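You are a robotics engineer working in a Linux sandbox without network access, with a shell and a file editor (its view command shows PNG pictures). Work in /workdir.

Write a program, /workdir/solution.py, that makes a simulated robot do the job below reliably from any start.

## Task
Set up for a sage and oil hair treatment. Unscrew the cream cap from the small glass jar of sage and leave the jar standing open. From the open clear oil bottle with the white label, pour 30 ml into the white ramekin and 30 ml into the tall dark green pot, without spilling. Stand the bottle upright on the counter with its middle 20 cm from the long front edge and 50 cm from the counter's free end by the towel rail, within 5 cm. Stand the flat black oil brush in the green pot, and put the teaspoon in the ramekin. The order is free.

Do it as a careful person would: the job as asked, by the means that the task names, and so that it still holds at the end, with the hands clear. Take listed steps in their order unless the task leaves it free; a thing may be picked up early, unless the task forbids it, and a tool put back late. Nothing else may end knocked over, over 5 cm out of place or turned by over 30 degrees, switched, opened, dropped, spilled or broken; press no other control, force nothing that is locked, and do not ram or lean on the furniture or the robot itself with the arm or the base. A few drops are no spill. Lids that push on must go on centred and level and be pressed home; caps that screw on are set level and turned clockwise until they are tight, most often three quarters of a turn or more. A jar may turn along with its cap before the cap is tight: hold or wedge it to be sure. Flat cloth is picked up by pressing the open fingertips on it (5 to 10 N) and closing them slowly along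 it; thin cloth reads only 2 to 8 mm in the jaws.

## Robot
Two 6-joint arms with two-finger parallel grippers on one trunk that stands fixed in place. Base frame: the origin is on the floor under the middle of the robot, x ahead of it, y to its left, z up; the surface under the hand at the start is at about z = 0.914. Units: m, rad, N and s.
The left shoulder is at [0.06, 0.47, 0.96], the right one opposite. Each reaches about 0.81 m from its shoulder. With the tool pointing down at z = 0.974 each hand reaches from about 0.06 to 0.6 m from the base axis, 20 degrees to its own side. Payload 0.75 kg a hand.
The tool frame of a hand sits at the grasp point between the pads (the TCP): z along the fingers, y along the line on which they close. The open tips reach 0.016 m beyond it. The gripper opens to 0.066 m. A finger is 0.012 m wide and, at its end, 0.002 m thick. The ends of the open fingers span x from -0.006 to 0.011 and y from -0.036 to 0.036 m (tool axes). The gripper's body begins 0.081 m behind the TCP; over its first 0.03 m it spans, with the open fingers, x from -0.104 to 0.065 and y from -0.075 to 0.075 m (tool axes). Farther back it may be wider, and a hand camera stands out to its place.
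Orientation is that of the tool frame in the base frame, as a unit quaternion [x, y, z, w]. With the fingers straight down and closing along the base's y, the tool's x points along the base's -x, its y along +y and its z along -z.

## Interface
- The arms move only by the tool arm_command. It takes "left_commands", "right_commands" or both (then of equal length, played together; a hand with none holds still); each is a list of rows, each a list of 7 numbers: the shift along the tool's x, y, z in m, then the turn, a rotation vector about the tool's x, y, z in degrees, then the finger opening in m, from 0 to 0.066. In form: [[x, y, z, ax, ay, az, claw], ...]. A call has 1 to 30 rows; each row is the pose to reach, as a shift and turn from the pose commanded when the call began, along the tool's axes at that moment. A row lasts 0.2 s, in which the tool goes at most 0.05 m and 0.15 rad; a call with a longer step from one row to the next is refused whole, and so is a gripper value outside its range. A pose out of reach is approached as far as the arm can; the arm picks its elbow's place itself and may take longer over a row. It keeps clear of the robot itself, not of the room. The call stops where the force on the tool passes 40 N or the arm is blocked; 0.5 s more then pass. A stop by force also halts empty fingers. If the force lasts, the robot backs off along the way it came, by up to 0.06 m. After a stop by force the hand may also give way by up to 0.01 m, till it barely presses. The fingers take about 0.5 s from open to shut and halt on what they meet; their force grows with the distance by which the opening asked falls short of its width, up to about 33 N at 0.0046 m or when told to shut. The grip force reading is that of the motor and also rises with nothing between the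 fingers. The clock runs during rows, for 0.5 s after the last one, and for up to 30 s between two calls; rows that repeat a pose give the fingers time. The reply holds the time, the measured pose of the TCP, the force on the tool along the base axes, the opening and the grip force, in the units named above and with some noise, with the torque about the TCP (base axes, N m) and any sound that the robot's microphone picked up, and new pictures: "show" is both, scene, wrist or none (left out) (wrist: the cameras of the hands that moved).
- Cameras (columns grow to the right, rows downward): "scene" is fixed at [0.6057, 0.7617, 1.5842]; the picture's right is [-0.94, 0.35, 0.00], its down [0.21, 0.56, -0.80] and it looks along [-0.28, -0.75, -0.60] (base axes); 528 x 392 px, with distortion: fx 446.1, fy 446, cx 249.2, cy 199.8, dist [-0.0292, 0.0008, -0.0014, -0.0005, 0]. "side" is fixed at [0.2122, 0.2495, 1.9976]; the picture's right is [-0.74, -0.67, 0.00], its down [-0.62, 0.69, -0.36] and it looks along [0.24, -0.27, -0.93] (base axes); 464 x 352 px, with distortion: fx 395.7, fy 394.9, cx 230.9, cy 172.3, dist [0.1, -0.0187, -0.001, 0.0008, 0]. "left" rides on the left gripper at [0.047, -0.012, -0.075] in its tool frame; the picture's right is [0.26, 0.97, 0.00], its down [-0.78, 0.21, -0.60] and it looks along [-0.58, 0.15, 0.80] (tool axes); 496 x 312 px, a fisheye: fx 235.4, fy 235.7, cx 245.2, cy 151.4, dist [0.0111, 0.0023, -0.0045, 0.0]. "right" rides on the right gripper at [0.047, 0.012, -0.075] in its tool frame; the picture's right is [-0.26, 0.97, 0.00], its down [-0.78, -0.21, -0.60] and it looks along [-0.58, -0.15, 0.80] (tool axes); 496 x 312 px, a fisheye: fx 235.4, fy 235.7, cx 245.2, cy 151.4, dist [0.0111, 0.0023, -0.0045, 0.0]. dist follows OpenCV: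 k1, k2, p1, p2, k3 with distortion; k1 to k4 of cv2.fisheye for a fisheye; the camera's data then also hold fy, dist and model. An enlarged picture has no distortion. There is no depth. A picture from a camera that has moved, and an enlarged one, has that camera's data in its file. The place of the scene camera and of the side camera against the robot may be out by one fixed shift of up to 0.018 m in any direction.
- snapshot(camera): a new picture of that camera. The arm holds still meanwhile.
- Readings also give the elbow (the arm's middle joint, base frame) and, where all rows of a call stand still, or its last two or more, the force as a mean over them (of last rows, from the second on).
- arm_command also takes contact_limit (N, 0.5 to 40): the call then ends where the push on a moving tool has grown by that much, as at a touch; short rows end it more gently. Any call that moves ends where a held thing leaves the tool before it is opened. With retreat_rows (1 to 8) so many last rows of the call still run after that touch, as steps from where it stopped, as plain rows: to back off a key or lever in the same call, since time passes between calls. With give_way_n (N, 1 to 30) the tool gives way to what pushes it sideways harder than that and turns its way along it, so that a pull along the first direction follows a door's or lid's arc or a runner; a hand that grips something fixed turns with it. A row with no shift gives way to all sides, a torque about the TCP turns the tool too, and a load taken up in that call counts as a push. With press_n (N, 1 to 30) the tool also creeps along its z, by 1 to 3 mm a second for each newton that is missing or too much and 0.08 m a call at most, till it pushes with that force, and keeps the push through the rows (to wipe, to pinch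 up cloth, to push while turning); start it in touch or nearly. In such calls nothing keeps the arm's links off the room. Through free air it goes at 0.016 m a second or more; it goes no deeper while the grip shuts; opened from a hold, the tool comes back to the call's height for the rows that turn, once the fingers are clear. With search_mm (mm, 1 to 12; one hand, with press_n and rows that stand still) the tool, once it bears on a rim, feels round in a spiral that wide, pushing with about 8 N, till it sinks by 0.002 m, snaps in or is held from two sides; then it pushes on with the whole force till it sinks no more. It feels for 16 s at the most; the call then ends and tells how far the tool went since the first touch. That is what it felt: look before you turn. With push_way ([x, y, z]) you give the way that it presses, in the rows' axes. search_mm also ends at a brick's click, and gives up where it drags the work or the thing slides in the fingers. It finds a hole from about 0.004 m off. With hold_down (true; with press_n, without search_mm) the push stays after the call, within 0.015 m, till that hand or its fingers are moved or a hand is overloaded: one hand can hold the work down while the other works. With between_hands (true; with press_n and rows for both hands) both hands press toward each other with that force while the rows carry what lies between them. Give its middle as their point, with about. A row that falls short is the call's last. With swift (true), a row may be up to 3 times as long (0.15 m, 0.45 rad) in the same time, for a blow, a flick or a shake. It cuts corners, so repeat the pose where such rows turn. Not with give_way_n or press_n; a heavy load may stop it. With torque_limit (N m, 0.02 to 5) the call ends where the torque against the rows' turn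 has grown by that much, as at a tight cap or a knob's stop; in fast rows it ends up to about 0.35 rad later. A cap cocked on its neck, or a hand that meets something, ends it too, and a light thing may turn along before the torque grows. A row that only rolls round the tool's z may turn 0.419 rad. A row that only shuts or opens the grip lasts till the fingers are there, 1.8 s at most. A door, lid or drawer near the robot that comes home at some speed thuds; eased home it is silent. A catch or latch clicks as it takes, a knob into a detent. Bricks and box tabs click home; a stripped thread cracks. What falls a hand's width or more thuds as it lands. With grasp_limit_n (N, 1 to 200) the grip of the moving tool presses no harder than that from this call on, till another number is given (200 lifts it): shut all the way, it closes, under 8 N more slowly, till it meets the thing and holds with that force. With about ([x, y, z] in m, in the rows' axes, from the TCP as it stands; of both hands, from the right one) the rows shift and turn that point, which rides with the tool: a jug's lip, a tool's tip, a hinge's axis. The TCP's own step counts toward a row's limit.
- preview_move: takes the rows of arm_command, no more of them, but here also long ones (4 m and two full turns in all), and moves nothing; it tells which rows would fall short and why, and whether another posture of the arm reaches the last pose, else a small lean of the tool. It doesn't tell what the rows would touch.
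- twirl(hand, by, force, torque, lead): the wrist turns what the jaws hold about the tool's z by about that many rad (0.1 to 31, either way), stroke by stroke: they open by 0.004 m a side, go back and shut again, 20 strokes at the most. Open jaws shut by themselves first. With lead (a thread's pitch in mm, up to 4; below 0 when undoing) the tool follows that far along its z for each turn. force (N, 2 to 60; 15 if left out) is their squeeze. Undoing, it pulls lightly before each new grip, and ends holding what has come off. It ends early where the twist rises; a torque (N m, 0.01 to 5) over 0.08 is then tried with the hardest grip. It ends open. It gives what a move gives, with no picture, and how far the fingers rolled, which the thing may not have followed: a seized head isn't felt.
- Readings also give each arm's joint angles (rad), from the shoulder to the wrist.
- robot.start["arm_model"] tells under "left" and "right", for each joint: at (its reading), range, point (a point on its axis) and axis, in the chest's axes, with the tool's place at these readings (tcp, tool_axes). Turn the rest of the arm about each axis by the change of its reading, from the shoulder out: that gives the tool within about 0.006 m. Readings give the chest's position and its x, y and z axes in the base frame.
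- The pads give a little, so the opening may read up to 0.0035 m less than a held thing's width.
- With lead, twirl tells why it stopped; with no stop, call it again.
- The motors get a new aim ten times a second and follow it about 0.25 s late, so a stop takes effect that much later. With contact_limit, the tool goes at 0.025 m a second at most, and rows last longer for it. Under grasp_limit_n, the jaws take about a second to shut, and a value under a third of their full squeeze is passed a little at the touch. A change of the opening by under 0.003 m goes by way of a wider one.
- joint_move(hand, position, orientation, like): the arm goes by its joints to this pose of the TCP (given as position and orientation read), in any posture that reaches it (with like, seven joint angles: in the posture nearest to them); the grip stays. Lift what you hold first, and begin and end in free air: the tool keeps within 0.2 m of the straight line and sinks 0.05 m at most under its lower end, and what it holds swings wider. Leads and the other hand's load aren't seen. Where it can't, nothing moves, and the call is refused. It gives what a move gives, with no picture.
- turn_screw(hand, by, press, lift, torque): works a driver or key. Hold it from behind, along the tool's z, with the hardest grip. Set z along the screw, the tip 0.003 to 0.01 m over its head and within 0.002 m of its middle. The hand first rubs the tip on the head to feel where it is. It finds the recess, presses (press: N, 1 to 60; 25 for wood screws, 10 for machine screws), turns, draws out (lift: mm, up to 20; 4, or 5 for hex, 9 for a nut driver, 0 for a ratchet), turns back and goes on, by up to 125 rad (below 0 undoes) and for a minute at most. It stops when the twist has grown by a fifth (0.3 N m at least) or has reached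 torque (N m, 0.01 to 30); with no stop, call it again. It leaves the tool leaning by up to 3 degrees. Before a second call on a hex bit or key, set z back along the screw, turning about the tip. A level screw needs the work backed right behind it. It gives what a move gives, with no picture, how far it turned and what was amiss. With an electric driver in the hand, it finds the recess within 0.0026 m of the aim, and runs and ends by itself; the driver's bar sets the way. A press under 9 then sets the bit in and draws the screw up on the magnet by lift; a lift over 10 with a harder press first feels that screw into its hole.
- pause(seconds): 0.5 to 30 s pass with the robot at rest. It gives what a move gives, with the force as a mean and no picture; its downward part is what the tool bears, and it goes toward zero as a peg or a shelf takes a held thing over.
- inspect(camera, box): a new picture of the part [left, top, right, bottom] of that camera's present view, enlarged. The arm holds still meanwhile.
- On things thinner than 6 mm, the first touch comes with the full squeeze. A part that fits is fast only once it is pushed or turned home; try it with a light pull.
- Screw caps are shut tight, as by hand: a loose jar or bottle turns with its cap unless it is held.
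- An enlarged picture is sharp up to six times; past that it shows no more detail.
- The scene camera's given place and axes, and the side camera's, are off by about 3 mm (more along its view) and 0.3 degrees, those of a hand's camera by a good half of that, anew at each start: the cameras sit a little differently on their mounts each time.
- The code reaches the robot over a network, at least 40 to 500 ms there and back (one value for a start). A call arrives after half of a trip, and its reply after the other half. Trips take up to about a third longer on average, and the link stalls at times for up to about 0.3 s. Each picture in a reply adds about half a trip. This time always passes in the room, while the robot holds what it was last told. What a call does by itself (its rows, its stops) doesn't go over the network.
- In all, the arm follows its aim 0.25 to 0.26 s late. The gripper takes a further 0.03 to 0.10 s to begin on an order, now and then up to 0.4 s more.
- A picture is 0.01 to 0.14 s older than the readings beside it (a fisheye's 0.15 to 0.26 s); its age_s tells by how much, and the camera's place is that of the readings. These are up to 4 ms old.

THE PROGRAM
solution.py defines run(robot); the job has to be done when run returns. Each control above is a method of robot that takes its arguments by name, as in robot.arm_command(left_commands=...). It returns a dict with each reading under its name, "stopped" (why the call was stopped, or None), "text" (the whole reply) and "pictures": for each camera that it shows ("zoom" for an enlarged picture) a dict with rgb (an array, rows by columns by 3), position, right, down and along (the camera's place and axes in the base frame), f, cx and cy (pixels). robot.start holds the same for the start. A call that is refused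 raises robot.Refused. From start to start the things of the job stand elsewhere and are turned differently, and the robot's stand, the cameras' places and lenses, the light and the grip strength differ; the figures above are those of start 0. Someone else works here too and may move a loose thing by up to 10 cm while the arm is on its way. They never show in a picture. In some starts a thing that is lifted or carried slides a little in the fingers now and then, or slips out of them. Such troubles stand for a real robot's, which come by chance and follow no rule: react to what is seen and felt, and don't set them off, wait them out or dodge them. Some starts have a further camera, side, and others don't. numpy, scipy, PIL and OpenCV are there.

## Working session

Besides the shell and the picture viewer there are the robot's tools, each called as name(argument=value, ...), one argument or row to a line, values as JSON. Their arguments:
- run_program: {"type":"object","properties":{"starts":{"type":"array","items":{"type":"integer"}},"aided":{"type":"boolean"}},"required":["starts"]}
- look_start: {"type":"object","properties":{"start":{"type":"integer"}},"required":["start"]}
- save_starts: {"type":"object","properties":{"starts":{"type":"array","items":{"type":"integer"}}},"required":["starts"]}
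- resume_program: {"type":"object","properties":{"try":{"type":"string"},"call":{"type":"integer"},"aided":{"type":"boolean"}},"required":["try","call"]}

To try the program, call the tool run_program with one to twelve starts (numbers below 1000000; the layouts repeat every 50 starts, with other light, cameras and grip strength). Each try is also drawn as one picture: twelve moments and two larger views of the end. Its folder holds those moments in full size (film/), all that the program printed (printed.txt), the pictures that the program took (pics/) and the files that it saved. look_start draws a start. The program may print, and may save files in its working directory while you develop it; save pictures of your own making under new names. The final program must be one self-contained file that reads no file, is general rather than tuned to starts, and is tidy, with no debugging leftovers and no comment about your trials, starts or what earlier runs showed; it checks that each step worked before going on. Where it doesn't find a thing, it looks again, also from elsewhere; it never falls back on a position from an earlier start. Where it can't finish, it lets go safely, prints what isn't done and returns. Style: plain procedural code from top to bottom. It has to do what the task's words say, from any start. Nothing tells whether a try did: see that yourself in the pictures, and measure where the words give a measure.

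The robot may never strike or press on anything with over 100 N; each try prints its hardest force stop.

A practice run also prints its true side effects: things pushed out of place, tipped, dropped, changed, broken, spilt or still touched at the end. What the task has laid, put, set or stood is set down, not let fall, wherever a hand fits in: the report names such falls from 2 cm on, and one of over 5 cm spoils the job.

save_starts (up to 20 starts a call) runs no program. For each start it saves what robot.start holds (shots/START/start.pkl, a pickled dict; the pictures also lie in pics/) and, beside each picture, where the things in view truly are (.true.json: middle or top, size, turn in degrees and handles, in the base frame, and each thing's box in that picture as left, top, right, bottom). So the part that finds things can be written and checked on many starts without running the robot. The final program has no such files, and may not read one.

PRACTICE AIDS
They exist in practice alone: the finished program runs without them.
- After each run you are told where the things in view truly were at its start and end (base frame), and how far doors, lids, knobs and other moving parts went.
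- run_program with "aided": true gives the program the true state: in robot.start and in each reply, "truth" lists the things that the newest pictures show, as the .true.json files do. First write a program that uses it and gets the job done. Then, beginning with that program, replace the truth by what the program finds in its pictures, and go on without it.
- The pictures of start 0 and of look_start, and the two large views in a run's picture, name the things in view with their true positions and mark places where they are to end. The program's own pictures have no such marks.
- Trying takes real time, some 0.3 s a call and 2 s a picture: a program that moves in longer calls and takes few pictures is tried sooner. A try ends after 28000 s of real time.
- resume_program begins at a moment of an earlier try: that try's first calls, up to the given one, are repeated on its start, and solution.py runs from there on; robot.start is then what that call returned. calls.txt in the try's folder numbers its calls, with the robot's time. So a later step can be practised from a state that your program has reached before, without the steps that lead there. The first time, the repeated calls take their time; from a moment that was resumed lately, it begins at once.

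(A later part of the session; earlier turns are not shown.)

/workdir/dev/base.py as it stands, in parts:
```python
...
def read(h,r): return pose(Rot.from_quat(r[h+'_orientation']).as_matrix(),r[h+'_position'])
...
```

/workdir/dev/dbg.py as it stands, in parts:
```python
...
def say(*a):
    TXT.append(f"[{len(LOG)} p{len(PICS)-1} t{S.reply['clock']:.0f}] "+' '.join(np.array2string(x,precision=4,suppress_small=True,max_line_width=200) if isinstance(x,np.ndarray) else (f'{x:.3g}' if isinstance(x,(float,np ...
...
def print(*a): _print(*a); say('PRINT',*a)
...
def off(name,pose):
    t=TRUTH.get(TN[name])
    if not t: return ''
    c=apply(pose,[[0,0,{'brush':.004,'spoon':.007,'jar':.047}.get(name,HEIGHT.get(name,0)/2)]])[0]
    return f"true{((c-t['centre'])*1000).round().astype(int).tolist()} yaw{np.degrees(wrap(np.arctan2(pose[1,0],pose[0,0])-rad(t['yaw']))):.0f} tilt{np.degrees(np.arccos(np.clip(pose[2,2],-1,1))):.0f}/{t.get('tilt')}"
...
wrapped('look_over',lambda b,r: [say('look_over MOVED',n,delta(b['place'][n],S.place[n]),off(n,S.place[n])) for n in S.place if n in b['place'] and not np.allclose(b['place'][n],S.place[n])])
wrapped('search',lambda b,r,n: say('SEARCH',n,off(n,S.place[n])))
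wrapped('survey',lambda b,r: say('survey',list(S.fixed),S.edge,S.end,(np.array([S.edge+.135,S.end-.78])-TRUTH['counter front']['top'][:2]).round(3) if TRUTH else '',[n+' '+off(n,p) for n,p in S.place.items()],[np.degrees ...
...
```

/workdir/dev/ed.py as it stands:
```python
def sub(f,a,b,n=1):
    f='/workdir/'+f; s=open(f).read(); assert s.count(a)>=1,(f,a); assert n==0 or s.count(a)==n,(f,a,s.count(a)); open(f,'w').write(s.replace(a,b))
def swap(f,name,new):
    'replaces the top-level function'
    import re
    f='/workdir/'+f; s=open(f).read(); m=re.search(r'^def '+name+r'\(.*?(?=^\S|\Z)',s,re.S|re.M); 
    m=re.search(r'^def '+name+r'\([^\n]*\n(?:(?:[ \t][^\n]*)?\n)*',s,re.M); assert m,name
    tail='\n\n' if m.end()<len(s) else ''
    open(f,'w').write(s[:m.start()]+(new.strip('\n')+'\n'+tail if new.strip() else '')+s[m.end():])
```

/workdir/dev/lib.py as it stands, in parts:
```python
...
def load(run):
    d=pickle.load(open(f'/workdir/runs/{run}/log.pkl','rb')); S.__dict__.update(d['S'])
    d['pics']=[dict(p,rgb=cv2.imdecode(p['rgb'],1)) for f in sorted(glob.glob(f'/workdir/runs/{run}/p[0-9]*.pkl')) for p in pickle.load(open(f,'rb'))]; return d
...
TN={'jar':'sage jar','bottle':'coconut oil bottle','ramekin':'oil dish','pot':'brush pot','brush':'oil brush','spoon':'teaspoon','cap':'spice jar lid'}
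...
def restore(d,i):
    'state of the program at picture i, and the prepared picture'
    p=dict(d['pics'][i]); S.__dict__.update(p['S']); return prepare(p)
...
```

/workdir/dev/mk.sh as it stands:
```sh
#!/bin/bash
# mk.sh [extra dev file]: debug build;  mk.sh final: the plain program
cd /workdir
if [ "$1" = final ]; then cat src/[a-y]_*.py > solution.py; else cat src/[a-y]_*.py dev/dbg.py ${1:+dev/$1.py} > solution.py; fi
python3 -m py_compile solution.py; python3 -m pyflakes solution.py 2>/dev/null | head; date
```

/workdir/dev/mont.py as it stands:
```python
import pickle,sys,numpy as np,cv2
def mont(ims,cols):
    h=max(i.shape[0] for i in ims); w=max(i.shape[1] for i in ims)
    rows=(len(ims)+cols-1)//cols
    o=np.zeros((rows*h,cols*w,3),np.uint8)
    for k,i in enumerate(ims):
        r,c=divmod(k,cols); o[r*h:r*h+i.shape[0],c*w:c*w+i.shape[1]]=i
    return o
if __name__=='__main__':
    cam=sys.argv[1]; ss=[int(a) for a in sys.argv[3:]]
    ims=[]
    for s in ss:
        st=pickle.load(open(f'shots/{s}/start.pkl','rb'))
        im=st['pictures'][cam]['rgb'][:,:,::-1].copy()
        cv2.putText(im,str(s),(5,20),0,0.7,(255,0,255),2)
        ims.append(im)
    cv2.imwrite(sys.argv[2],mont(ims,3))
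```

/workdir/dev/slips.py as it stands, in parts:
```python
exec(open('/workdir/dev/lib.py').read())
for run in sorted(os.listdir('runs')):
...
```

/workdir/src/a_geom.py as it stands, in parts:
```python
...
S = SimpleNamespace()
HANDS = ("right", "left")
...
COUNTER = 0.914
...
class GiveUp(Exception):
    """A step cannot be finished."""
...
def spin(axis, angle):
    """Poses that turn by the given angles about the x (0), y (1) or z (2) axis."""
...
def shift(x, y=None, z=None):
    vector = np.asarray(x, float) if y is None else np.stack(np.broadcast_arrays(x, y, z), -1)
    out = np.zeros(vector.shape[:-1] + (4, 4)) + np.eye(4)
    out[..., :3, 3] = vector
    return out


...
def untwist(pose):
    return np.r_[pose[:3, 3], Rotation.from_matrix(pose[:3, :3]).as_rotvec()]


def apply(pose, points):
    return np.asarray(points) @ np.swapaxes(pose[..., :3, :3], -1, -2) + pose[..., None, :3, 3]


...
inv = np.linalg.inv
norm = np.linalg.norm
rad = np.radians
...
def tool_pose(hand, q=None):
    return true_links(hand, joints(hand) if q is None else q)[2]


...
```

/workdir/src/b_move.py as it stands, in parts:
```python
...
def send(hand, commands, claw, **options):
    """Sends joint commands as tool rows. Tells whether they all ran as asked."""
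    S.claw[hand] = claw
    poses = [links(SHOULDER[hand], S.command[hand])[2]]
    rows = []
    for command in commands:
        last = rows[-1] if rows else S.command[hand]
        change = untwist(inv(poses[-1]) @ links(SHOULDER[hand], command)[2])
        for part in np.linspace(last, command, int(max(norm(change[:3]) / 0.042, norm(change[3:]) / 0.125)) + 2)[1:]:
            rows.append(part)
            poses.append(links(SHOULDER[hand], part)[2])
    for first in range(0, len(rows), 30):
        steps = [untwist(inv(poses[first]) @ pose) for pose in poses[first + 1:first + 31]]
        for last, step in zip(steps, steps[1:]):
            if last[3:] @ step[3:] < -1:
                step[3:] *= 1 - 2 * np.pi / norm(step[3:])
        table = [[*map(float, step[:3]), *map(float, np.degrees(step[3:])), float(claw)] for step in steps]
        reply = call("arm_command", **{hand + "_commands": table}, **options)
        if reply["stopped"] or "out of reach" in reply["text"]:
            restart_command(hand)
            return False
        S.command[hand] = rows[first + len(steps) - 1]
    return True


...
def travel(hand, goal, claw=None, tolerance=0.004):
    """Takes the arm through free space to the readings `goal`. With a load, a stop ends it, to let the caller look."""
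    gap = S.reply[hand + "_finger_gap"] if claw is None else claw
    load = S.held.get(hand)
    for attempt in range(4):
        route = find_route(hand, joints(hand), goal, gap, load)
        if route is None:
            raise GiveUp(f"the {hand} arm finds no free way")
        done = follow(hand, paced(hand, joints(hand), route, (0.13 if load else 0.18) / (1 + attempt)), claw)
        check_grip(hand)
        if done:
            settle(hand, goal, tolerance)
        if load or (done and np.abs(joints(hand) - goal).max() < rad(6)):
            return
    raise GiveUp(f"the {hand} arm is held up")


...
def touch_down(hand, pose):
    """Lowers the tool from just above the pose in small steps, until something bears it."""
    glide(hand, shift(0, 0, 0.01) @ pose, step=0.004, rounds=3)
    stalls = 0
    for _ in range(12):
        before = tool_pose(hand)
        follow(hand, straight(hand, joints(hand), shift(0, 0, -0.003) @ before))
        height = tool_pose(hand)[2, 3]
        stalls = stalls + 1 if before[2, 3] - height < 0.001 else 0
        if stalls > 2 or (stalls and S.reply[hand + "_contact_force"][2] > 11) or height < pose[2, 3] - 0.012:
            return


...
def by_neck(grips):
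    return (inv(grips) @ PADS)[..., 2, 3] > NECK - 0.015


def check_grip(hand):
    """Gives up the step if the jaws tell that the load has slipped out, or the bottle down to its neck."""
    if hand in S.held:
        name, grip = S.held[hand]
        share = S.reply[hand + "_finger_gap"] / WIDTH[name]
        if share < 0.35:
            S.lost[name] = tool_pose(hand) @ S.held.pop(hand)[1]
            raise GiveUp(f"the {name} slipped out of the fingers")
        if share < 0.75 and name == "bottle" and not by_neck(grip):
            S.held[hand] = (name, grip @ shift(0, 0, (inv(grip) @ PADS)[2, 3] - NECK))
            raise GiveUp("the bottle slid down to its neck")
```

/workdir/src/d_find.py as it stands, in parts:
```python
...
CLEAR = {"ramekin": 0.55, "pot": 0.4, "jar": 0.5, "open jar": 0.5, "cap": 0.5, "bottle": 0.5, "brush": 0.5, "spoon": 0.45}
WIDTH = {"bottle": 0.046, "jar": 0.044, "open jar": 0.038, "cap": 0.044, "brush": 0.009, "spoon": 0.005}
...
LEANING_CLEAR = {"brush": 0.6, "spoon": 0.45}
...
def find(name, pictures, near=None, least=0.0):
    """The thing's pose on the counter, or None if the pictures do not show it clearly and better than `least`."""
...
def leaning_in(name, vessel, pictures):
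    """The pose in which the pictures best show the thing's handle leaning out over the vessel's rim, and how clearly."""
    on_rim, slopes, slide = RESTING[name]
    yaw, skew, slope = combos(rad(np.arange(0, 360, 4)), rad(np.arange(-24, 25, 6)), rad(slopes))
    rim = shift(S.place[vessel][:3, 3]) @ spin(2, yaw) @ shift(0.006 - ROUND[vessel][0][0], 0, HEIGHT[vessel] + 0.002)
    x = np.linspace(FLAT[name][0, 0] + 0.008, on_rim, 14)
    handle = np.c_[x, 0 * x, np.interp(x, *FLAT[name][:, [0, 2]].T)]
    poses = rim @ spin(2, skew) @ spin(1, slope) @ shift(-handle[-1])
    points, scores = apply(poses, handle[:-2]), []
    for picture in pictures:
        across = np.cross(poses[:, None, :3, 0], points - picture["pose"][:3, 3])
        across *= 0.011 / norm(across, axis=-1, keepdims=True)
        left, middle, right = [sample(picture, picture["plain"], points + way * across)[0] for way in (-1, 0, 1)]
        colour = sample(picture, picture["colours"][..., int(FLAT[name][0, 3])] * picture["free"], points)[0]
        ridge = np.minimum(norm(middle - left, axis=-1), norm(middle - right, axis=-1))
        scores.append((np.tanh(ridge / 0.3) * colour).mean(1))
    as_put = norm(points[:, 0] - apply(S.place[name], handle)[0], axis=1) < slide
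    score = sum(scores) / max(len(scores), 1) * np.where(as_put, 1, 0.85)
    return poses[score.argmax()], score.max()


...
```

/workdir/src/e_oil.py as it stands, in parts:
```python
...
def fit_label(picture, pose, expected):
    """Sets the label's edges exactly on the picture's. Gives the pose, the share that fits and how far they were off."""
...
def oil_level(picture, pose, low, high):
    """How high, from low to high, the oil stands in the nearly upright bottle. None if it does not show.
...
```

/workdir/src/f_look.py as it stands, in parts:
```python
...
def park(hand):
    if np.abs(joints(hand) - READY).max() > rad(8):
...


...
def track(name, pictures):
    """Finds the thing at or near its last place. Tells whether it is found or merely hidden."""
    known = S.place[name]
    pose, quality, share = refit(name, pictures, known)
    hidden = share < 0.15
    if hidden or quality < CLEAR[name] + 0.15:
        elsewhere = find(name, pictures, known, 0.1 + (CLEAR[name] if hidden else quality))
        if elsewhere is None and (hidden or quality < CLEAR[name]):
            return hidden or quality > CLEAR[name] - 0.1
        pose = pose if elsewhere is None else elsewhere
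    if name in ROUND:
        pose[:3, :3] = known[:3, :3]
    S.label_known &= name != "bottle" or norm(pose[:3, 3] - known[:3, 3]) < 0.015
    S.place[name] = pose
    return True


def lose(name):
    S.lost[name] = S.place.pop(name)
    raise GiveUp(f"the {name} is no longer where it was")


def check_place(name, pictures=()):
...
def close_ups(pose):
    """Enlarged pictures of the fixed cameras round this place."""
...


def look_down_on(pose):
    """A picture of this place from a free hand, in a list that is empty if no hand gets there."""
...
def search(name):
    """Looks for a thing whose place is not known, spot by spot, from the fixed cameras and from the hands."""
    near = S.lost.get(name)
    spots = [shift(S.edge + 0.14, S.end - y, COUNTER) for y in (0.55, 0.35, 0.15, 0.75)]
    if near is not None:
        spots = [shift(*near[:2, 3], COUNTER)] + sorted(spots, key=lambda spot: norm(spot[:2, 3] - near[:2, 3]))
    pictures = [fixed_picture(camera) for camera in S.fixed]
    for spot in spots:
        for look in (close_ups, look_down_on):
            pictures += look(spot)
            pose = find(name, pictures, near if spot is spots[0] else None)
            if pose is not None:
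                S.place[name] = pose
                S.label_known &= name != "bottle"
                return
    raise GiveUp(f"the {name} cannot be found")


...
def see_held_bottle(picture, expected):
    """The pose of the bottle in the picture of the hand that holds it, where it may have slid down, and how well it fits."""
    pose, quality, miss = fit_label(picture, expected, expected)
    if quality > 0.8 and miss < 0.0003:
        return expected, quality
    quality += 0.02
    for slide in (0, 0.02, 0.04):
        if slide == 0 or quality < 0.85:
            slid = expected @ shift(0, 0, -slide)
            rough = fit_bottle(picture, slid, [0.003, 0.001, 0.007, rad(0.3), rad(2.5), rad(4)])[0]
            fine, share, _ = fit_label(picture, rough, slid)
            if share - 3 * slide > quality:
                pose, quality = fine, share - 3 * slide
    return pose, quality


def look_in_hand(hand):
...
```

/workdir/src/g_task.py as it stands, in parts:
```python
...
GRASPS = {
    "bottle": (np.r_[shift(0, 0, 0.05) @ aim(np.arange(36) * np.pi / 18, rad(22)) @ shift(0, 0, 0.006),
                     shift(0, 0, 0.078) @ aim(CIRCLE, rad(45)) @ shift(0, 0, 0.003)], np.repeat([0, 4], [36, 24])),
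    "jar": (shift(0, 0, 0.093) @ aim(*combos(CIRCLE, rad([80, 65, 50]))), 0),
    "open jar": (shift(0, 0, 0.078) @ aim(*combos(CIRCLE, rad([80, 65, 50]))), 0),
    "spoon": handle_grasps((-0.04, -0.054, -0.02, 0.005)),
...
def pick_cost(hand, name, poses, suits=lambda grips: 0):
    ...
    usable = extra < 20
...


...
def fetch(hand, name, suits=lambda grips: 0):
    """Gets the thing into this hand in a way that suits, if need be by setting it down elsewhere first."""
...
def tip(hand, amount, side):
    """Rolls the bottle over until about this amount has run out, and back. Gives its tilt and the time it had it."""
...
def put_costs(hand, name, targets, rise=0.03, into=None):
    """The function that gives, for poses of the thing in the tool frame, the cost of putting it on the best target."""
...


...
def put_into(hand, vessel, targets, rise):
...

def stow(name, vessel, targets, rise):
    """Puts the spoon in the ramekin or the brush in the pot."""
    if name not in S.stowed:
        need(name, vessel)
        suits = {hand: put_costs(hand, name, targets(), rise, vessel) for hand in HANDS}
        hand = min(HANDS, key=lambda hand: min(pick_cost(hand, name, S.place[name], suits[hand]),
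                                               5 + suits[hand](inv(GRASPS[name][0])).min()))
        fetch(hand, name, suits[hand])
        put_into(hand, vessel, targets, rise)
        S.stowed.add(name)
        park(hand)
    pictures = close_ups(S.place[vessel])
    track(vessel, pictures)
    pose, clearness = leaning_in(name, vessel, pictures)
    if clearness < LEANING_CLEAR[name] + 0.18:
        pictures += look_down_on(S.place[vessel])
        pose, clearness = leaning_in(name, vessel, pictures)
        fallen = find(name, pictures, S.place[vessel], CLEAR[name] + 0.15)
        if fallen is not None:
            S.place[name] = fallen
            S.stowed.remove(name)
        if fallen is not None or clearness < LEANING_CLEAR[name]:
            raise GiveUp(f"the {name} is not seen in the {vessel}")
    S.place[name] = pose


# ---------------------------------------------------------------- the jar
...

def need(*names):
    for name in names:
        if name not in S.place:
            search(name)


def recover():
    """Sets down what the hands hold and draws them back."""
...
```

View /workdir/runs/021_start296/film.png

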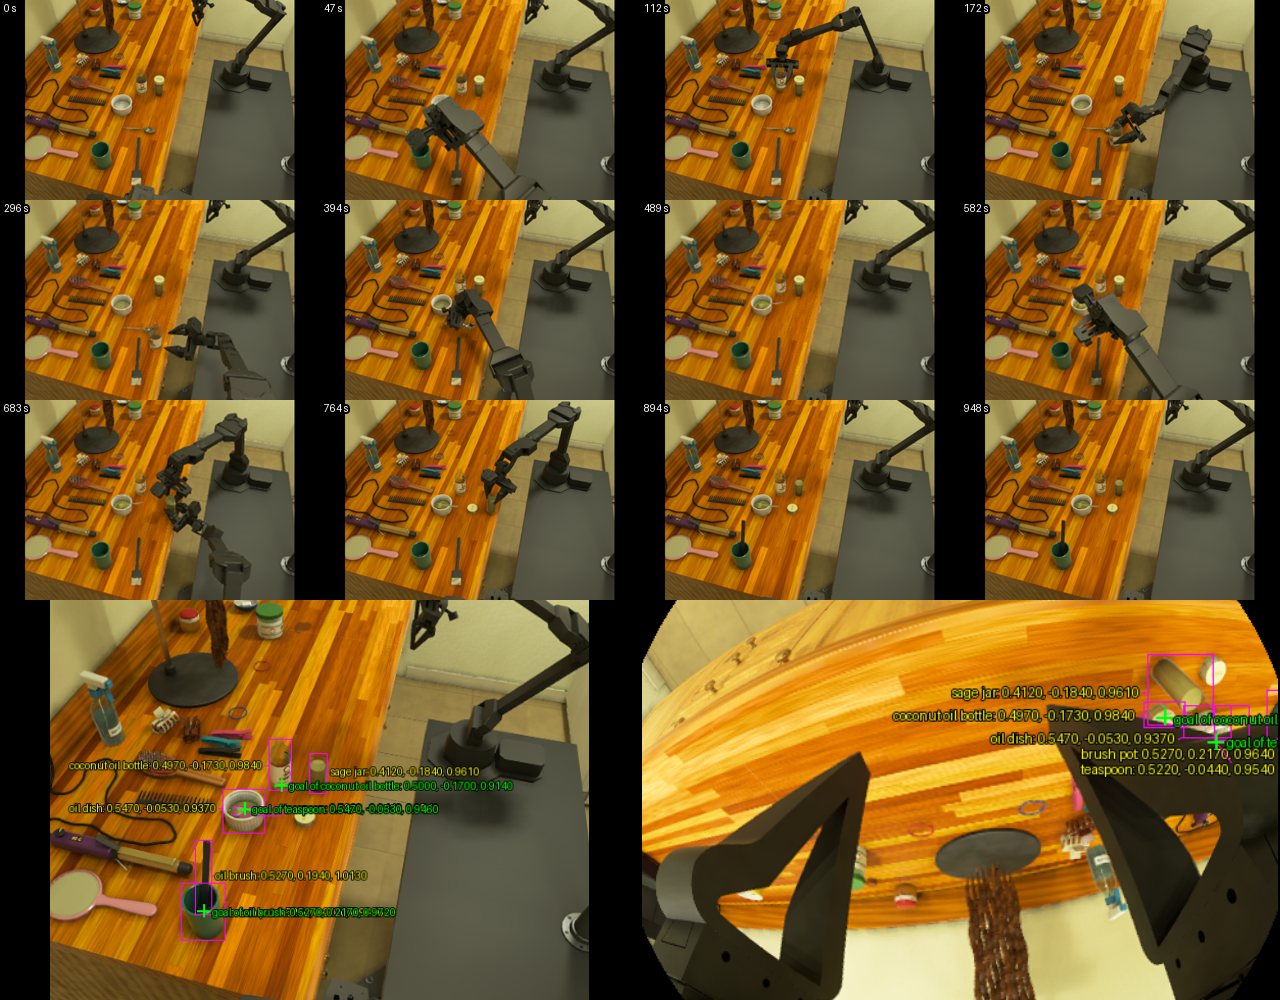

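```bash
cd /workdir; cat > dev/spg.py <<'EOF'
# spoon/brush grasps of all aided runs: how the thing sat at the shut, and what it did afterwards
exec(open('/workdir/dev/lib.py').read())
name=sys.argv[1]
for run in sorted(glob.glob('/workdir/runs/0*')):
    if run[14:17]<sys.argv[2] or not os.path.exists(run+'/log.pkl'): continue
    d=pickle.load(open(run+'/log.pkl','rb')); S.error=d['S']['error']; L=d['log']; T={}
    for n,l in enumerate(L):
        r=l['r']; T.update({t['name']:t for t in r.get('truth') or []})
        if l['control']!='arm_command' or TN[name] not in T: continue
        for h in HANDS:
            rows=l['args'].get(h+'_commands')
            if rows and rows[-1][6]==0 and L[n-1]['r'].get(h+'_finger_gap',0)>.02 and L[n-1]['r'][h+'_finger_gap']<.036:
                S.reply=r; tp=tool_pose(h); t=T[TN[name]]; P=shift(t['centre'])@spin(2,rad(t['yaw'])); tip=(inv(P)@tp@shift(0,0,.016))
                if norm(tip[:3,3])>.1 or abs(tip[1,3])>.015: continue
                seq=[]; TT=dict(T)
                for m in range(n+1,len(L)):
                    q=L[m]['r']; TT.update({t['name']:t for t in q.get('truth') or []})
                    rr=L[m]['args'].get(h+'_commands')
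                    if rr and rr[-1][6]>0: break
                    if rr: seq.append(f"{TT[TN[name]].get('tilt')}/{q[h+'_finger_gap']*1e3:.1f}")
                print(run[14:].replace('_start',' '),h[0],'x%.0f y%.0f z%.1f'%(tip[0,3]*1e3,tip[1,3]*1e3,(tip[2,3]+t['centre'][2]-COUNTER)*1e3),'lean%.0f %s'%(np.degrees(np.arctan2(tip[0,2],-tip[2,2])),'+-'[int(tip[1,1]<0)]),'side%.0f skew%.0f'%(np.degrees(np.arcsin(tip[2,1])),np.degrees(np.arcsin(tip[0,1]))),'gap%.1f Fz%.0f|'%(r[h+'_finger_gap']*1e3,r[h+'_contact_force'][2]),*seq[:5],'..',seq[-1] if seq else '')
EOF
python3 dev/spg.py spoon 013
```

```text
013 17 r x-39 y3 z2.4 lean0 + side-0 skew1 gap7.8 Fz6| .. 
013 18 r x-39 y2 z3.0 lean24 + side0 skew-1 gap7.6 Fz7| .. 
013 19 l x-46 y-2 z3.0 lean0 + side-1 skew-0 gap0.0 Fz9| .. 
013 20 r x-35 y-5 z-0.1 lean-0 + side-0 skew-0 gap7.5 Fz5| .. 
013 21 r x-38 y1 z2.0 lean-0 + side0 skew0 gap7.4 Fz2| .. 
013 23 l x-35 y2 z0.8 lean0 + side0 skew-1 gap7.1 Fz10| .. 
014 26 r x-39 y-11 z2.9 lean-25 + side1 skew0 gap7.1 Fz7| 1/7.1 1/7.1 23/7.1 22/7.1 18/7.1 .. 18/7.1
014 33 r x-35 y-2 z2.5 lean-12 + side0 skew0 gap7.4 Fz14| 0/7.4 48/7.5 49/7.5 49/7.4 50/7.4 .. 47/7.2
014 39 r x5 y3 z9.3 lean-24 - side1 skew1 gap4.2 Fz9| 10/4.2 42/4.2 42/4.2 42/4.2 42/4.2 .. 43/4.3
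014 43 l x-43 y7 z0.1 lean-24 + side-0 skew-1 gap7.4 Fz14| 1/7.4 1/7.4 31/7.4 32/7.4 31/7.4 .. 31/7.4
014 48 l x-33 y2 z2.0 lean-25 + side-1 skew1 gap7.0 Fz-0| 1/7.0 66/7.0 33/7.0 36/7.0 36/7.0 .. 36/7.0
014 7 l x-34 y-3 z2.9 lean-24 + side0 skew-1 gap7.0 Fz8| 1/7.0 2/7.0 34/7.0 35/7.0 35/7.0 .. 35/7.0
015 24 r x-32 y2 z3.2 lean12 + side-1 skew-1 gap6.9 Fz17| 2/6.9 2/6.9 34/6.9 34/6.9 34/6.9 .. 34/6.9
015 25 l x-41 y2 z2.1 lean24 + side0 skew-0 gap7.6 Fz13| 1/7.6 0/7.6 48/7.6 48/7.6 50/7.6 .. 48/7.6
015 27 l x-34 y3 z3.4 lean12 + side0 skew-1 gap7.4 Fz10| 3/7.4 2/7.4 65/7.3 65/7.3 66/7.3 .. 66/7.3
015 28 l x-28 y1 z4.1 lean12 + side-0 skew-1 gap7.4 Fz13| 1/7.4 1/7.4 45/7.4 51/7.4 50/7.4 .. 50/7.4
015 33 r x-48 y-3 z2.0 lean-12 + side0 skew0 gap8.3 Fz1| 1/8.3 50/8.3 49/8.3 50/8.3 49/8.3 .. 49/8.3
015 39 r x-51 y3 z4.6 lean-25 + side-1 skew1 gap7.7 Fz3| 0/7.7 0/7.7 1/7.7 18/0.0 .. 18/0.0
015 39 r x-42 y5 z4.4 lean-37 + side-1 skew2 gap6.8 Fz12| 19/6.8 19/6.8 23/6.7 22/6.7 21/6.7 .. 91/1.2
015 39 r x-42 y1 z3.7 lean-0 - side-0 skew3 gap6.7 Fz7| 11/6.6 11/6.6 48/6.6 53/6.6 51/6.6 .. 50/6.6
017 250 r x-37 y-0 z3.6 lean-25 + side-1 skew-1 gap7.2 Fz11| 4/7.2 3/7.2 34/7.2 34/7.2 33/7.2 .. 33/7.2
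017 251 r x-35 y-2 z2.2 lean1 + side-0 skew0 gap7.5 Fz22| 2/7.0 1/7.0 36/7.0 36/7.0 35/7.0 .. 35/7.0
017 252 r x-60 y5 z5.7 lean-25 - side-0 skew-1 gap7.7 Fz11| 1/7.7 30/7.7 31/7.7 32/7.7 33/7.7 .. 32/7.7
017 253 r x-36 y-4 z1.2 lean12 + side0 skew1 gap7.4 Fz7| 4/7.4 6/7.4 66/7.4 64/7.4 65/7.4 .. 68/7.4
017 256 r x-37 y-3 z3.0 lean1 + side0 skew1 gap7.1 Fz14| 0/7.1 0/7.1 47/7.1 49/7.1 47/7.1 .. 48/7.1
017 260 r x-41 y1 z2.1 lean12 + side1 skew0 gap8.0 Fz3| 1/8.0 48/8.0 47/8.0 48/8.0 48/8.0 .. 48/8.0
017 261 r x-38 y2 z0.4 lean-1 + side-0 skew-0 gap7.7 Fz-0| 1/7.6 57/7.6 58/7.6 57/7.6 57/7.6 .. 59/7.6
018 262 r x-40 y3 z1.0 lean-13 + side0 skew1 gap7.3 Fz13| 6/7.3 6/7.3 39/7.3 38/7.3 37/7.3 .. 37/7.3
018 263 l x-36 y-2 z1.7 lean-24 + side-0 skew0 gap7.1 Fz10| 2/7.1 32/7.1 32/7.1 32/7.1 33/7.1 .. 32/7.1
018 264 r x-47 y1 z2.6 lean-0 + side0 skew1 gap8.2 Fz9| 1/8.2 38/8.2 60/8.2 60/8.2 62/8.2 .. 61/8.2
018 265 r x-37 y3 z0.2 lean0 + side-0 skew-0 gap7.4 Fz17| 1/7.4 0/7.4 38/7.4 37/7.4 37/7.4 .. 38/7.4
018 279 r x-59 y-1 z5.1 lean37 + side-0 skew0 gap8.2 Fz12| 1/8.2 1/8.2 61/8.2 61/8.2 61/8.2 .. 59/8.2
018 280 l x-46 y-6 z0.5 lean-0 + side0 skew-1 gap7.6 Fz20| 2/7.5 2/7.5 29/7.5 29/7.5 29/7.5 .. 29/7.5
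018 281 l x-52 y-3 z2.5 lean37 + side1 skew0 gap8.1 Fz11| 1/8.1 1/8.1 48/8.1 48/8.1 49/8.1 .. 45/8.1
019 282 r x-39 y5 z3.4 lean-12 + side0 skew3 gap7.0 Fz10| 92/1.2 .. 92/1.2
019 282 r x-48 y3 z9.5 lean48 + side1 skew-3 gap6.3 Fz6| 175/6.3 175/6.3 146/6.2 145/6.2 147/6.2 .. 160/6.2
019 284 l x-35 y2 z5.1 lean24 + side-0 skew-0 gap7.2 Fz7| 1/7.2 48/7.2 48/7.2 49/7.2 49/7.2 .. 50/7.2
019 285 r x-40 y-1 z0.8 lean-25 + side-0 skew0 gap7.2 Fz11| 1/7.2 0/7.2 34/7.2 33/7.2 33/7.2 .. 33/7.2
019 286 r x-32 y-6 z4.3 lean12 + side-0 skew-0 gap6.8 Fz6| 0/6.8 0/6.8 60/6.8 61/6.8 61/6.8 .. 64/6.8
019 287 l x-41 y9 z1.7 lean0 + side-0 skew0 gap7.6 Fz8| 1/7.6 1/7.6 35/7.6 37/7.6 36/7.6 .. 36/7.6
019 288 r x-41 y0 z2.4 lean-0 + side-0 skew0 gap7.3 Fz18| 5/7.2 5/7.2 4/7.2 21/7.2 38/7.2 .. 40/7.2
019 290 r x-43 y3 z1.3 lean12 + side0 skew0 gap7.3 Fz15| 5/7.3 5/7.3 50/7.3 50/7.3 49/7.3 .. 51/7.2
021 291 r x-33 y-4 z2.8 lean0 + side-1 skew-0 gap7.4 Fz17| 4/7.4 3/7.4 32/7.4 33/7.4 34/7.4 .. 35/7.4
021 292 r x-47 y-5 z7.3 lean-24 - side0 skew-0 gap7.0 Fz11| 2/6.9 31/6.9 29/6.9 30/6.9 30/6.9 .. 29/6.9
021 294 r x-41 y2 z1.8 lean-11 + side-0 skew-1 gap7.0 Fz13| 3/7.0 3/7.0 30/7.0 30/7.0 30/7.0 .. 31/7.0
021 295 r x-39 y0 z1.4 lean0 + side-1 skew-2 gap7.8 Fz4| 10/7.8 10/7.8 53/7.8 52/7.8 53/7.8 .. 55/7.8
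021 296 l x-43 y-4 z5.1 lean-24 + side-0 skew-1 gap7.3 Fz12| 1/7.3 1/7.3 41/7.3 1/7.3 1/7.3 .. 0/7.3
021 296 r x-54 y-1 z8.1 lean36 + side-0 skew-1 gap8.0 Fz10| 21/8.0 21/8.0 109/1.1 .. 109/1.1
021 297 r x-55 y-1 z0.5 lean-0 + side-0 skew-1 gap8.1 Fz12| 13/8.1 13/8.1 50/8.0 50/8.0 47/8.0 .. 47/8.0
021 299 r x-36 y-3 z0.8 lean-12 + side-0 skew-1 gap7.4 Fz9| 3/7.4 3/7.4 49/7.4 52/7.3 51/7.3 .. 50/7.3
```

```bash
cd /workdir; grep -v "reg " runs/021_start295/trace.txt | awk '/===== put the teaspoon/{f=1} f' | head -24 | cut -c1-200; grep -h "POURED\|TIP" runs/021_start299/trace.txt runs/021_start291/trace.txt | cut -c1-150
```

```text
[162 p68 t256] ===== put the teaspoon in the ramekin
[167 p71 t269] look_at spoon right d[-0.5, -0.1, 0.0] r[0.0, 0.0, 0.4] true[-3, 4, 0] yaw0 tilt0/0
[167 p71 t269] reach right [[39, 37, 52, 21, 87, -80], [42, 38, 56, 21, 81, -79]]
[178 p74 t278]    fit spoon [73, 74, 72] 0.26 0.986 d[-3.1, 15.7, 0.0] r[0.0, 0.0, -8.8]
[178 p74 t278]    fit spoon [73, 74, 72] 0.677 0.403 d[-2.2, -1.7, 0.0] r[0.0, 0.0, 3.0]
[178 p74 t278]    fit spoon [73, 74, 72] 0.341 0.597 d[3.2, 3.7, 0.0] r[0.0, 0.0, -5.4]
[178 p74 t278]    fit spoon [73, 74, 72] 0.311 0.875 d[-1.2, -1.2, 0.0] r[0.0, 0.0, -0.5]
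[178 p74 t278] check_place spoon d[-89.6, 32.6, 0.0] r[0.0, 0.0, 3.6] true[-5, 4, 0] yaw-1 tilt0/0
[178 p74 t278] look_at spoon right d[-89.6, 32.6, 0.0] r[0.0, 0.0, 3.6] true[-5, 4, 0] yaw-1 tilt0/0
[178 p74 t278] PRINT While trying to put the teaspoon in the ramekin: the spoon has been moved.
[179 p74 t280] fingers right 0.0551 0.0549 z 0.0308 F [ 1.5  1.9 -4. ]
[185 p77 t299] look_at spoon right d[-3.2, 6.5, 0.0] r[0.0, 0.0, 7.0] true[-4, 2, 0] yaw1 tilt0/13
[185 p77 t299] reach right [[42, 30, 59, -3, 90, -87], [42, 30, 66, -3, 82, -87]]
[193 p78 t308] look_at spoon right d[-0.4, 1.5, 0.0] r[0.0, 0.0, -0.1] true[-5, 0, 0] yaw1 tilt0/13
[199 p78 t313] fingers right 0 0.0078 z 0.0172 F [-9.2 -7.9  4.1]
[202 p79 t316]    fit spoon [79] 0.937 0.139 d[-0.6, -0.5, -2.2] r[-0.0, 2.8, 0.2]
[202 p79 t316] in_hand right spoon d[-0.6, -0.5, -2.2] r[-0.0, 2.8, 0.2] gap 0.0078 true[-3, 1, -3] yaw2 tilt3/10
[208 p82 t322]    fit spoon [82] 0.934 0.139 d[-0.2, -0.4, 1.0] r[-0.0, -2.1, 0.1]
[208 p82 t322] in_hand right spoon d[-0.2, -0.4, 1.0] r[-0.0, -2.1, 0.1] gap 0.0078 true[-2, 3, -1] yaw2 tilt45/53
[210 p84 t322]    fit ramekin [83, 84, 82] 0.848 0.895 d[-0.2, 0.0, 0.0] r[0.0, 0.0, 0.0]
[210 p84 t322] check_place ramekin d[-0.2, 0.0, 0.0] r[0.0, 0.0, 0.0] true[-2, 5, 0] yaw151 tilt0/0
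[210 p84 t322] reach right [[50, 45, 37, -40, 68, -75], [50, 44, 48, -43, 60, -68]]
[222 p84 t334]  glide right True [-0.6  0.6 -1.4]
[223 p84 t335] fingers right 0.03 0.0298 z 0.0714 F [-0.2 -1.2  0.7]
[73 p32 t123] TIP left 18.6 84.75 84.98 1.4
[74 p33 t123] POURED ramekin want 18.6 got 16.2 sum 16.2 left 103.0 e -0.16 miss 2.7
[81 p35 t136] TIP left 8.91 85.51 86.09 0.5
[82 p36 t136] POURED ramekin want 8.9 got 7.5 sum 23.6 left 95.5 e -0.30 miss 1.1
[89 p38 t150] TIP left 4.42 85.79 85.98 1.2
[90 p39 t150] POURED ramekin want 4.4 got 9.8 sum 33.4 left 85.8 e 0.22 miss 0.6
[109 p49 t178] TIP left 18.6 89.26 89.00 2.9
[110 p50 t178] POURED pot want 18.6 got 19.8 sum 19.8 left 66.2 e 0.28 miss 7.3
[117 p52 t192] TIP left 6.74 89.93 90.11 1.4
[118 p53 t192] POURED pot want 6.7 got 6.7 sum 26.5 left 59.5 e 0.26 miss 7.7
[125 p55 t205] TIP left 2.73 90.00 90.21 1
[126 p56 t205] POURED pot want 2.7 got 2.2 sum 28.6 left 57.3 e 0.18 miss 7.6
[69 p33 t144] TIP right 18.6 84.79 85.03 1.4
[70 p34 t144] POURED ramekin want 18.6 got 17.8 sum 17.8 left 101.0 e -0.04 miss 3.2
[77 p36 t162] TIP right 7.9 85.48 85.35 2.6
[78 p37 t162] POURED ramekin want 7.9 got 10.0 sum 27.8 left 91.0 e 0.16 miss 2.3
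[85 p39 t180] TIP right 1.89 85.33 85.16 4
[86 p40 t180] POURED ramekin want 1.9 got 0.3 sum 28.2 left 90.7 e -0.10 miss 2.5
[93 p42 t196] TIP right 1.69 85.58 86.11 0.5
[94 p43 t196] POURED ramekin want 1.7 got 3.2 sum 31.3 left 87.5 e 0.00 miss 1.9
[111 p51 t225] TIP right 18.6 89.23 89.26 1.9
[112 p52 t225] POURED pot want 18.6 got 20.9 sum 20.9 left 66.8 e 0.14 miss 1.7
[119 p54 t242] TIP right 6.03 89.83 90.02 1.3
[120 p55 t242] POURED pot want 6.0 got 7.7 sum 28.6 left 59.1 e 0.32 miss 1.5
```

```bash
cd /workdir; cat dev/lv4.py; grep -v "reg " runs/021_start299/trace.txt | awk '/===== pour 30 ml into the ramekin/{f=1} f' | grep -v "fit bottle" | sed -n 8,42p | cut -c1-170; python3 dev/lv4.py 021_start299
```

```text
exec(open('/workdir/dev/lib.py').read())
ims=[]
for run in sys.argv[1:]:
    d=load(run); row=[]
    for p in d['pics']:
        i=p['i']
        if p['camera'] in HANDS and p['why'][0]=='look_in_hand' and p['why'][2] in('pour_some','pour') and i+1<len(d['pics']):
            p=restore(d,i); h=p['camera']; nxt=d['pics'][i+1]['S']
            if h not in nxt['held']: continue
            pose=tool_pose(h)@nxt['held'][h][1]; oil=nxt['oil'] or 120
            eye=toward_camera(p,pose)[0]; A=np.arctan2(eye[1],eye[0])+rad(np.arange(-65,65,1.)); lev=BOTTLE_FLOOR+oil/ML_PER_METRE
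            Z=lev+np.arange(.014,-.014,-.0002)
            im=sample(p,p['rgb'].astype(np.float32),apply(pose,on_wall(A[None],Z[:,None],OIL_RADIUS)))[0]; im=np.ascontiguousarray((im*170/np.percentile(im,80)).clip(0,255).astype(np.uint8))
            im[70,:12]=im[70,-12:]=(0,255,255); cv2.putText(im,f"{oil:.1f} w{np.degrees(window_angle(nxt['held'][h][1])):.0f}",(2,12),0,.4,(0,0,255)); row.append(im)
    ims+=(row+[np.zeros_like(row[0])]*10)[:10]
show(ims,10)
[57 p24 t102]    fit label 0.986 0.194 d[0.2, -0.1, -0.1] r[0.2, -0.4, 0.3]
[57 p24 t102] in_hand left bottle d[1.1, -0.2, 1.3] r[0.2, -0.5, -0.4] gap 0.0437 true[-1, 4, 2] yaw4 tilt1/1
[61 p27 t105]    fit label 0.981 0.234 d[0.2, 0.0, -0.3] r[0.1, -0.1, -0.2]
[61 p27 t105] in_hand left bottle d[0.0, 0.0, 0.0] r[-0.0, 0.0, 0.0] gap 0.0437 true[-1, 6, 2] yaw4 tilt0/1
[63 p29 t105]    fit ramekin [28, 29, 27] 0.777 0.932 d[-0.0, 1.8, 0.0] r[0.0, 0.0, 0.0]
[63 p29 t105] check_place ramekin d[-0.0, 1.8, 0.0] r[0.0, 0.0, 0.0] true[-3, 5, 0] yaw-6 tilt0/0
[63 p29 t105] reach left [[-57, 33, 73, 71, 23, -81], [-54, 46, 54, 57, 23, -162]]
[66 p30 t109]    fit label 0.957 0.189 d[0.3, 0.1, -0.2] r[0.3, -0.4, -0.1]
[66 p30 t109] in_hand left bottle d[0.0, 0.0, 0.0] r[-0.0, 0.0, -0.0] gap 0.0437 true[-1, 5, 2] yaw4 tilt0/1
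[66 p30 t109] LEVEL 0.078 0.0632 0.0938 window 70.1
[66 p30 t109]    fit label 0.957 0.189 d[0.3, 0.1, -0.2] r[0.3, -0.4, -0.1]
[68 p32 t109]    fit ramekin [31, 32, 30] 0.713 0.92 d[0.0, 0.0, 0.0] r[0.0, 0.0, 0.0]
[68 p32 t109] check_place ramekin d[0.0, 0.0, 0.0] r[0.0, 0.0, 0.0] true[-3, 5, 0] yaw-6 tilt0/0
[73 p32 t123] TIP left 18.6 84.75 84.98 1.4
[74 p33 t123]    fit label 0.957 0.235 d[0.4, 0.3, -0.4] r[0.2, -0.3, -0.2]
[74 p33 t123] in_hand left bottle d[-0.0, -0.0, -0.0] r[0.0, -0.0, 0.0] gap 0.0437 true[0, 5, 1] yaw4 tilt0/1
[74 p33 t123] LEVEL 0.0681 0.0579 0.0745 window 70.1
[74 p33 t123]    fit label 0.957 0.235 d[0.4, 0.3, -0.4] r[0.2, -0.3, -0.2]
[74 p33 t123] POURED ramekin want 18.6 got 16.2 sum 16.2 left 103.0 e -0.16 miss 2.7
[76 p35 t123]    fit ramekin [34, 35, 33] 0.705 0.92 d[0.1, -0.2, 0.0] r[0.0, 0.0, 0.0]
[76 p35 t123] check_place ramekin d[0.1, -0.2, 0.0] r[0.0, 0.0, 0.0] true[-3, 5, 0] yaw-6 tilt0/0
[81 p35 t136] TIP left 8.91 85.51 86.09 0.5
[82 p36 t136]    fit label 0.906 1.27 d[5.1, 2.0, -1.8] r[0.8, -1.3, 2.3]
[82 p36 t136]    fit label 0.903 0.176 d[-1.8, -1.0, 0.3] r[-0.9, 1.5, -0.0]
[82 p36 t136] in_hand left bottle d[5.1, 2.0, -1.8] r[0.8, -1.3, 2.3] gap 0.0426 true[0, 5, 1] yaw3 tilt2/3
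[82 p36 t136] LEVEL 0.0635 0.0553 0.0684 window 72.2
[82 p36 t136]    fit label 0.959 0.11 d[1.8, 0.8, -0.3] r[0.8, -1.4, 0.5]
[82 p36 t136] POURED ramekin want 8.9 got 7.5 sum 23.6 left 95.5 e -0.30 miss 1.1
[84 p38 t136]    fit ramekin [37, 38, 36] 0.641 0.92 d[-0.0, -0.1, 0.0] r[0.0, 0.0, 0.0]
[84 p38 t136]    fit ramekin [37, 38, 36] 0.643 0.92 d[-0.6, -1.0, 0.0] r[0.0, 0.0, 0.0]
[84 p38 t136] check_place ramekin d[-0.0, -0.1, 0.0] r[0.0, 0.0, 0.0] true[-3, 5, 0] yaw-6 tilt0/0
[89 p38 t150] TIP left 4.42 85.79 85.98 1.2
[90 p39 t150]    fit label 0.964 0.238 d[1.6, 0.9, -0.5] r[0.7, -1.3, 0.5]
[90 p39 t150] in_hand left bottle d[-0.0, -0.0, 0.0] r[0.0, -0.0, -0.0] gap 0.0426 true[0, 5, 2] yaw3 tilt2/4
[90 p39 t150] LEVEL 0.0575 0.0535 0.0647 window 72.2
```

View /workdir/v/a.png

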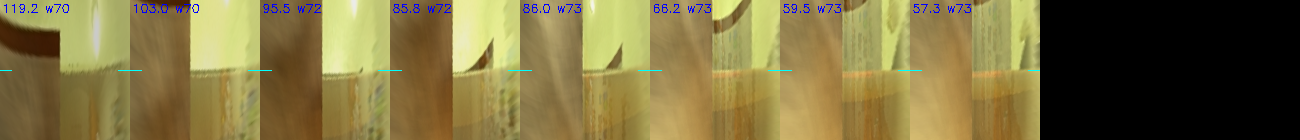

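```bash
cd /workdir; cat > /tmp/e2.py <<'EOF'
exec(open('/workdir/dev/ed.py').read())
sub('src/b_move.py','''        share = S.reply[hand + "_finger_gap"] / WIDTH[name]
        if share < 0.35:''','''        gap = S.reply[hand + "_finger_gap"]
        if gap < 0.35 * WIDTH[name] - 0.0012:''')
sub('src/b_move.py','''        if share < 0.75 and name == "bottle" and not by_neck(grip):''','''        if name == "bottle" and gap < 0.75 * WIDTH[name] and not by_neck(grip):''')
sub('src/f_look.py','''                pose, quality = fine, share - 3 * slide
    return pose, quality
''','''                pose, quality = fine, share - 3 * slide
    closer, share, _ = fit_label(picture, pose, pose)
    return closer if share > quality + 0.02 else pose, quality
''')
sub('src/f_look.py','''    """Looks for a thing whose place is not known, spot by spot, from the fixed cameras and from the hands."""''','''    """Looks for a thing spot by spot, from the fixed cameras and from the hands. Tells whether it is found."""''')
sub('src/f_look.py','''                S.label_known &= name != "bottle"
                return
    raise GiveUp(f"the {name} cannot be found")
''','''                S.label_known &= name != "bottle"
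                return True
    return False


def need(*names):
    for name in names:
        if name not in S.place and not search(name):
            raise GiveUp(f"the {name} cannot be found")
''')
sub('src/g_task.py','''def need(*names):
    for name in names:
        if name not in S.place:
            search(name)


''','')
swap('src/g_task.py','stow','''def stow(name, vessel, targets, rise):
    """Puts the spoon in the ramekin or the brush in the pot. If it is nowhere on the counter, it may be in there."""
    need(vessel)
    if name not in S.stowed and (name in S.place or search(name)):
        suits = {hand: put_costs(hand, name, targets(), rise, vessel) for hand in HANDS}
        hand = min(HANDS, key=lambda hand: min(pick_cost(hand, name, S.place[name], suits[hand]),
                                               5 + suits[hand](inv(GRASPS[name][0])).min()))
        fetch(hand, name, suits[hand])
        put_into(hand, vessel, targets, rise)
        S.stowed.add(name)
        park(hand)
    pictures = close_ups(S.place[vessel])
    track(vessel, pictures)
    pose, clearness = leaning_in(name, vessel, pictures)
    if clearness < LEANING_CLEAR[name] + 0.18:
        pictures += look_down_on(S.place[vessel])
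        pose, clearness = leaning_in(name, vessel, pictures)
        fallen = find(name, pictures, S.place[vessel], CLEAR[name] + 0.15)
        if fallen is not None:
            S.place[name] = fallen
            S.stowed.discard(name)
        if fallen is not None or clearness < LEANING_CLEAR[name]:
            raise GiveUp(f"the {name} is not seen in the {vessel}")
    S.place[name] = pose
    S.stowed.add(name)
''')
sub('src/d_find.py','''apply(S.place[name], handle)[0], axis=1) < slide''','''apply(S.place.get(name, np.eye(4)), handle)[0], axis=1) < slide''')
sub('dev/dbg.py',"say('SEARCH',n,off(n,S.place[n]))","say('SEARCH',n,r and off(n,S.place[n]))")
EOF
python3 /tmp/e2.py; cat > /tmp/n3.py <<'EOF'
exec(open('/workdir/dev/lib.py').read())
d=load('021_start296')
ids=[i for i,p in enumerate(d['pics']) if i>101 and i<122]
print([(i,d['pics'][i]['camera'],d['pics'][i]['why'][:2]) for i in ids[:6]])
ps=[restore(d,i) for i in (104,105,106)]
for k in (2,3): print(leaning_in('spoon','ramekin',ps[:k])[1])
d=load('021_start299'); p=restore(d,36); e=tool_pose('left')@S.held['left'][1]; r=see_held_bottle(p,e); print(untwist(inv(e)@r[0])*np.r_[[1e3]*3,[57.3]*3],r[1], oil_level(p,r[0],.0553,.0684))
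EOF
python3 /tmp/n3.py
```

```text
[(102, 'scene', ['search', 'g']), (103, 'side', ['search', 'g']), (104, 'scene', ['<genexpr>', 'close_ups']), (105, 'side', ['<genexpr>', 'close_ups']), (106, 'right', ['look_down_on', 'search']), (107, 'scene', ['<genexpr>', 'close_ups'])]
0.8085272014141083
0.7270681351423264
[ 6.8895  2.8758 -2.0779  1.5956 -2.6784  2.7441] 0.9261458921266594 0.06369999999999995
```

```bash
cd /workdir; bash dev/mk.sh
```

```text
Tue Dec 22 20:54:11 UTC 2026
```

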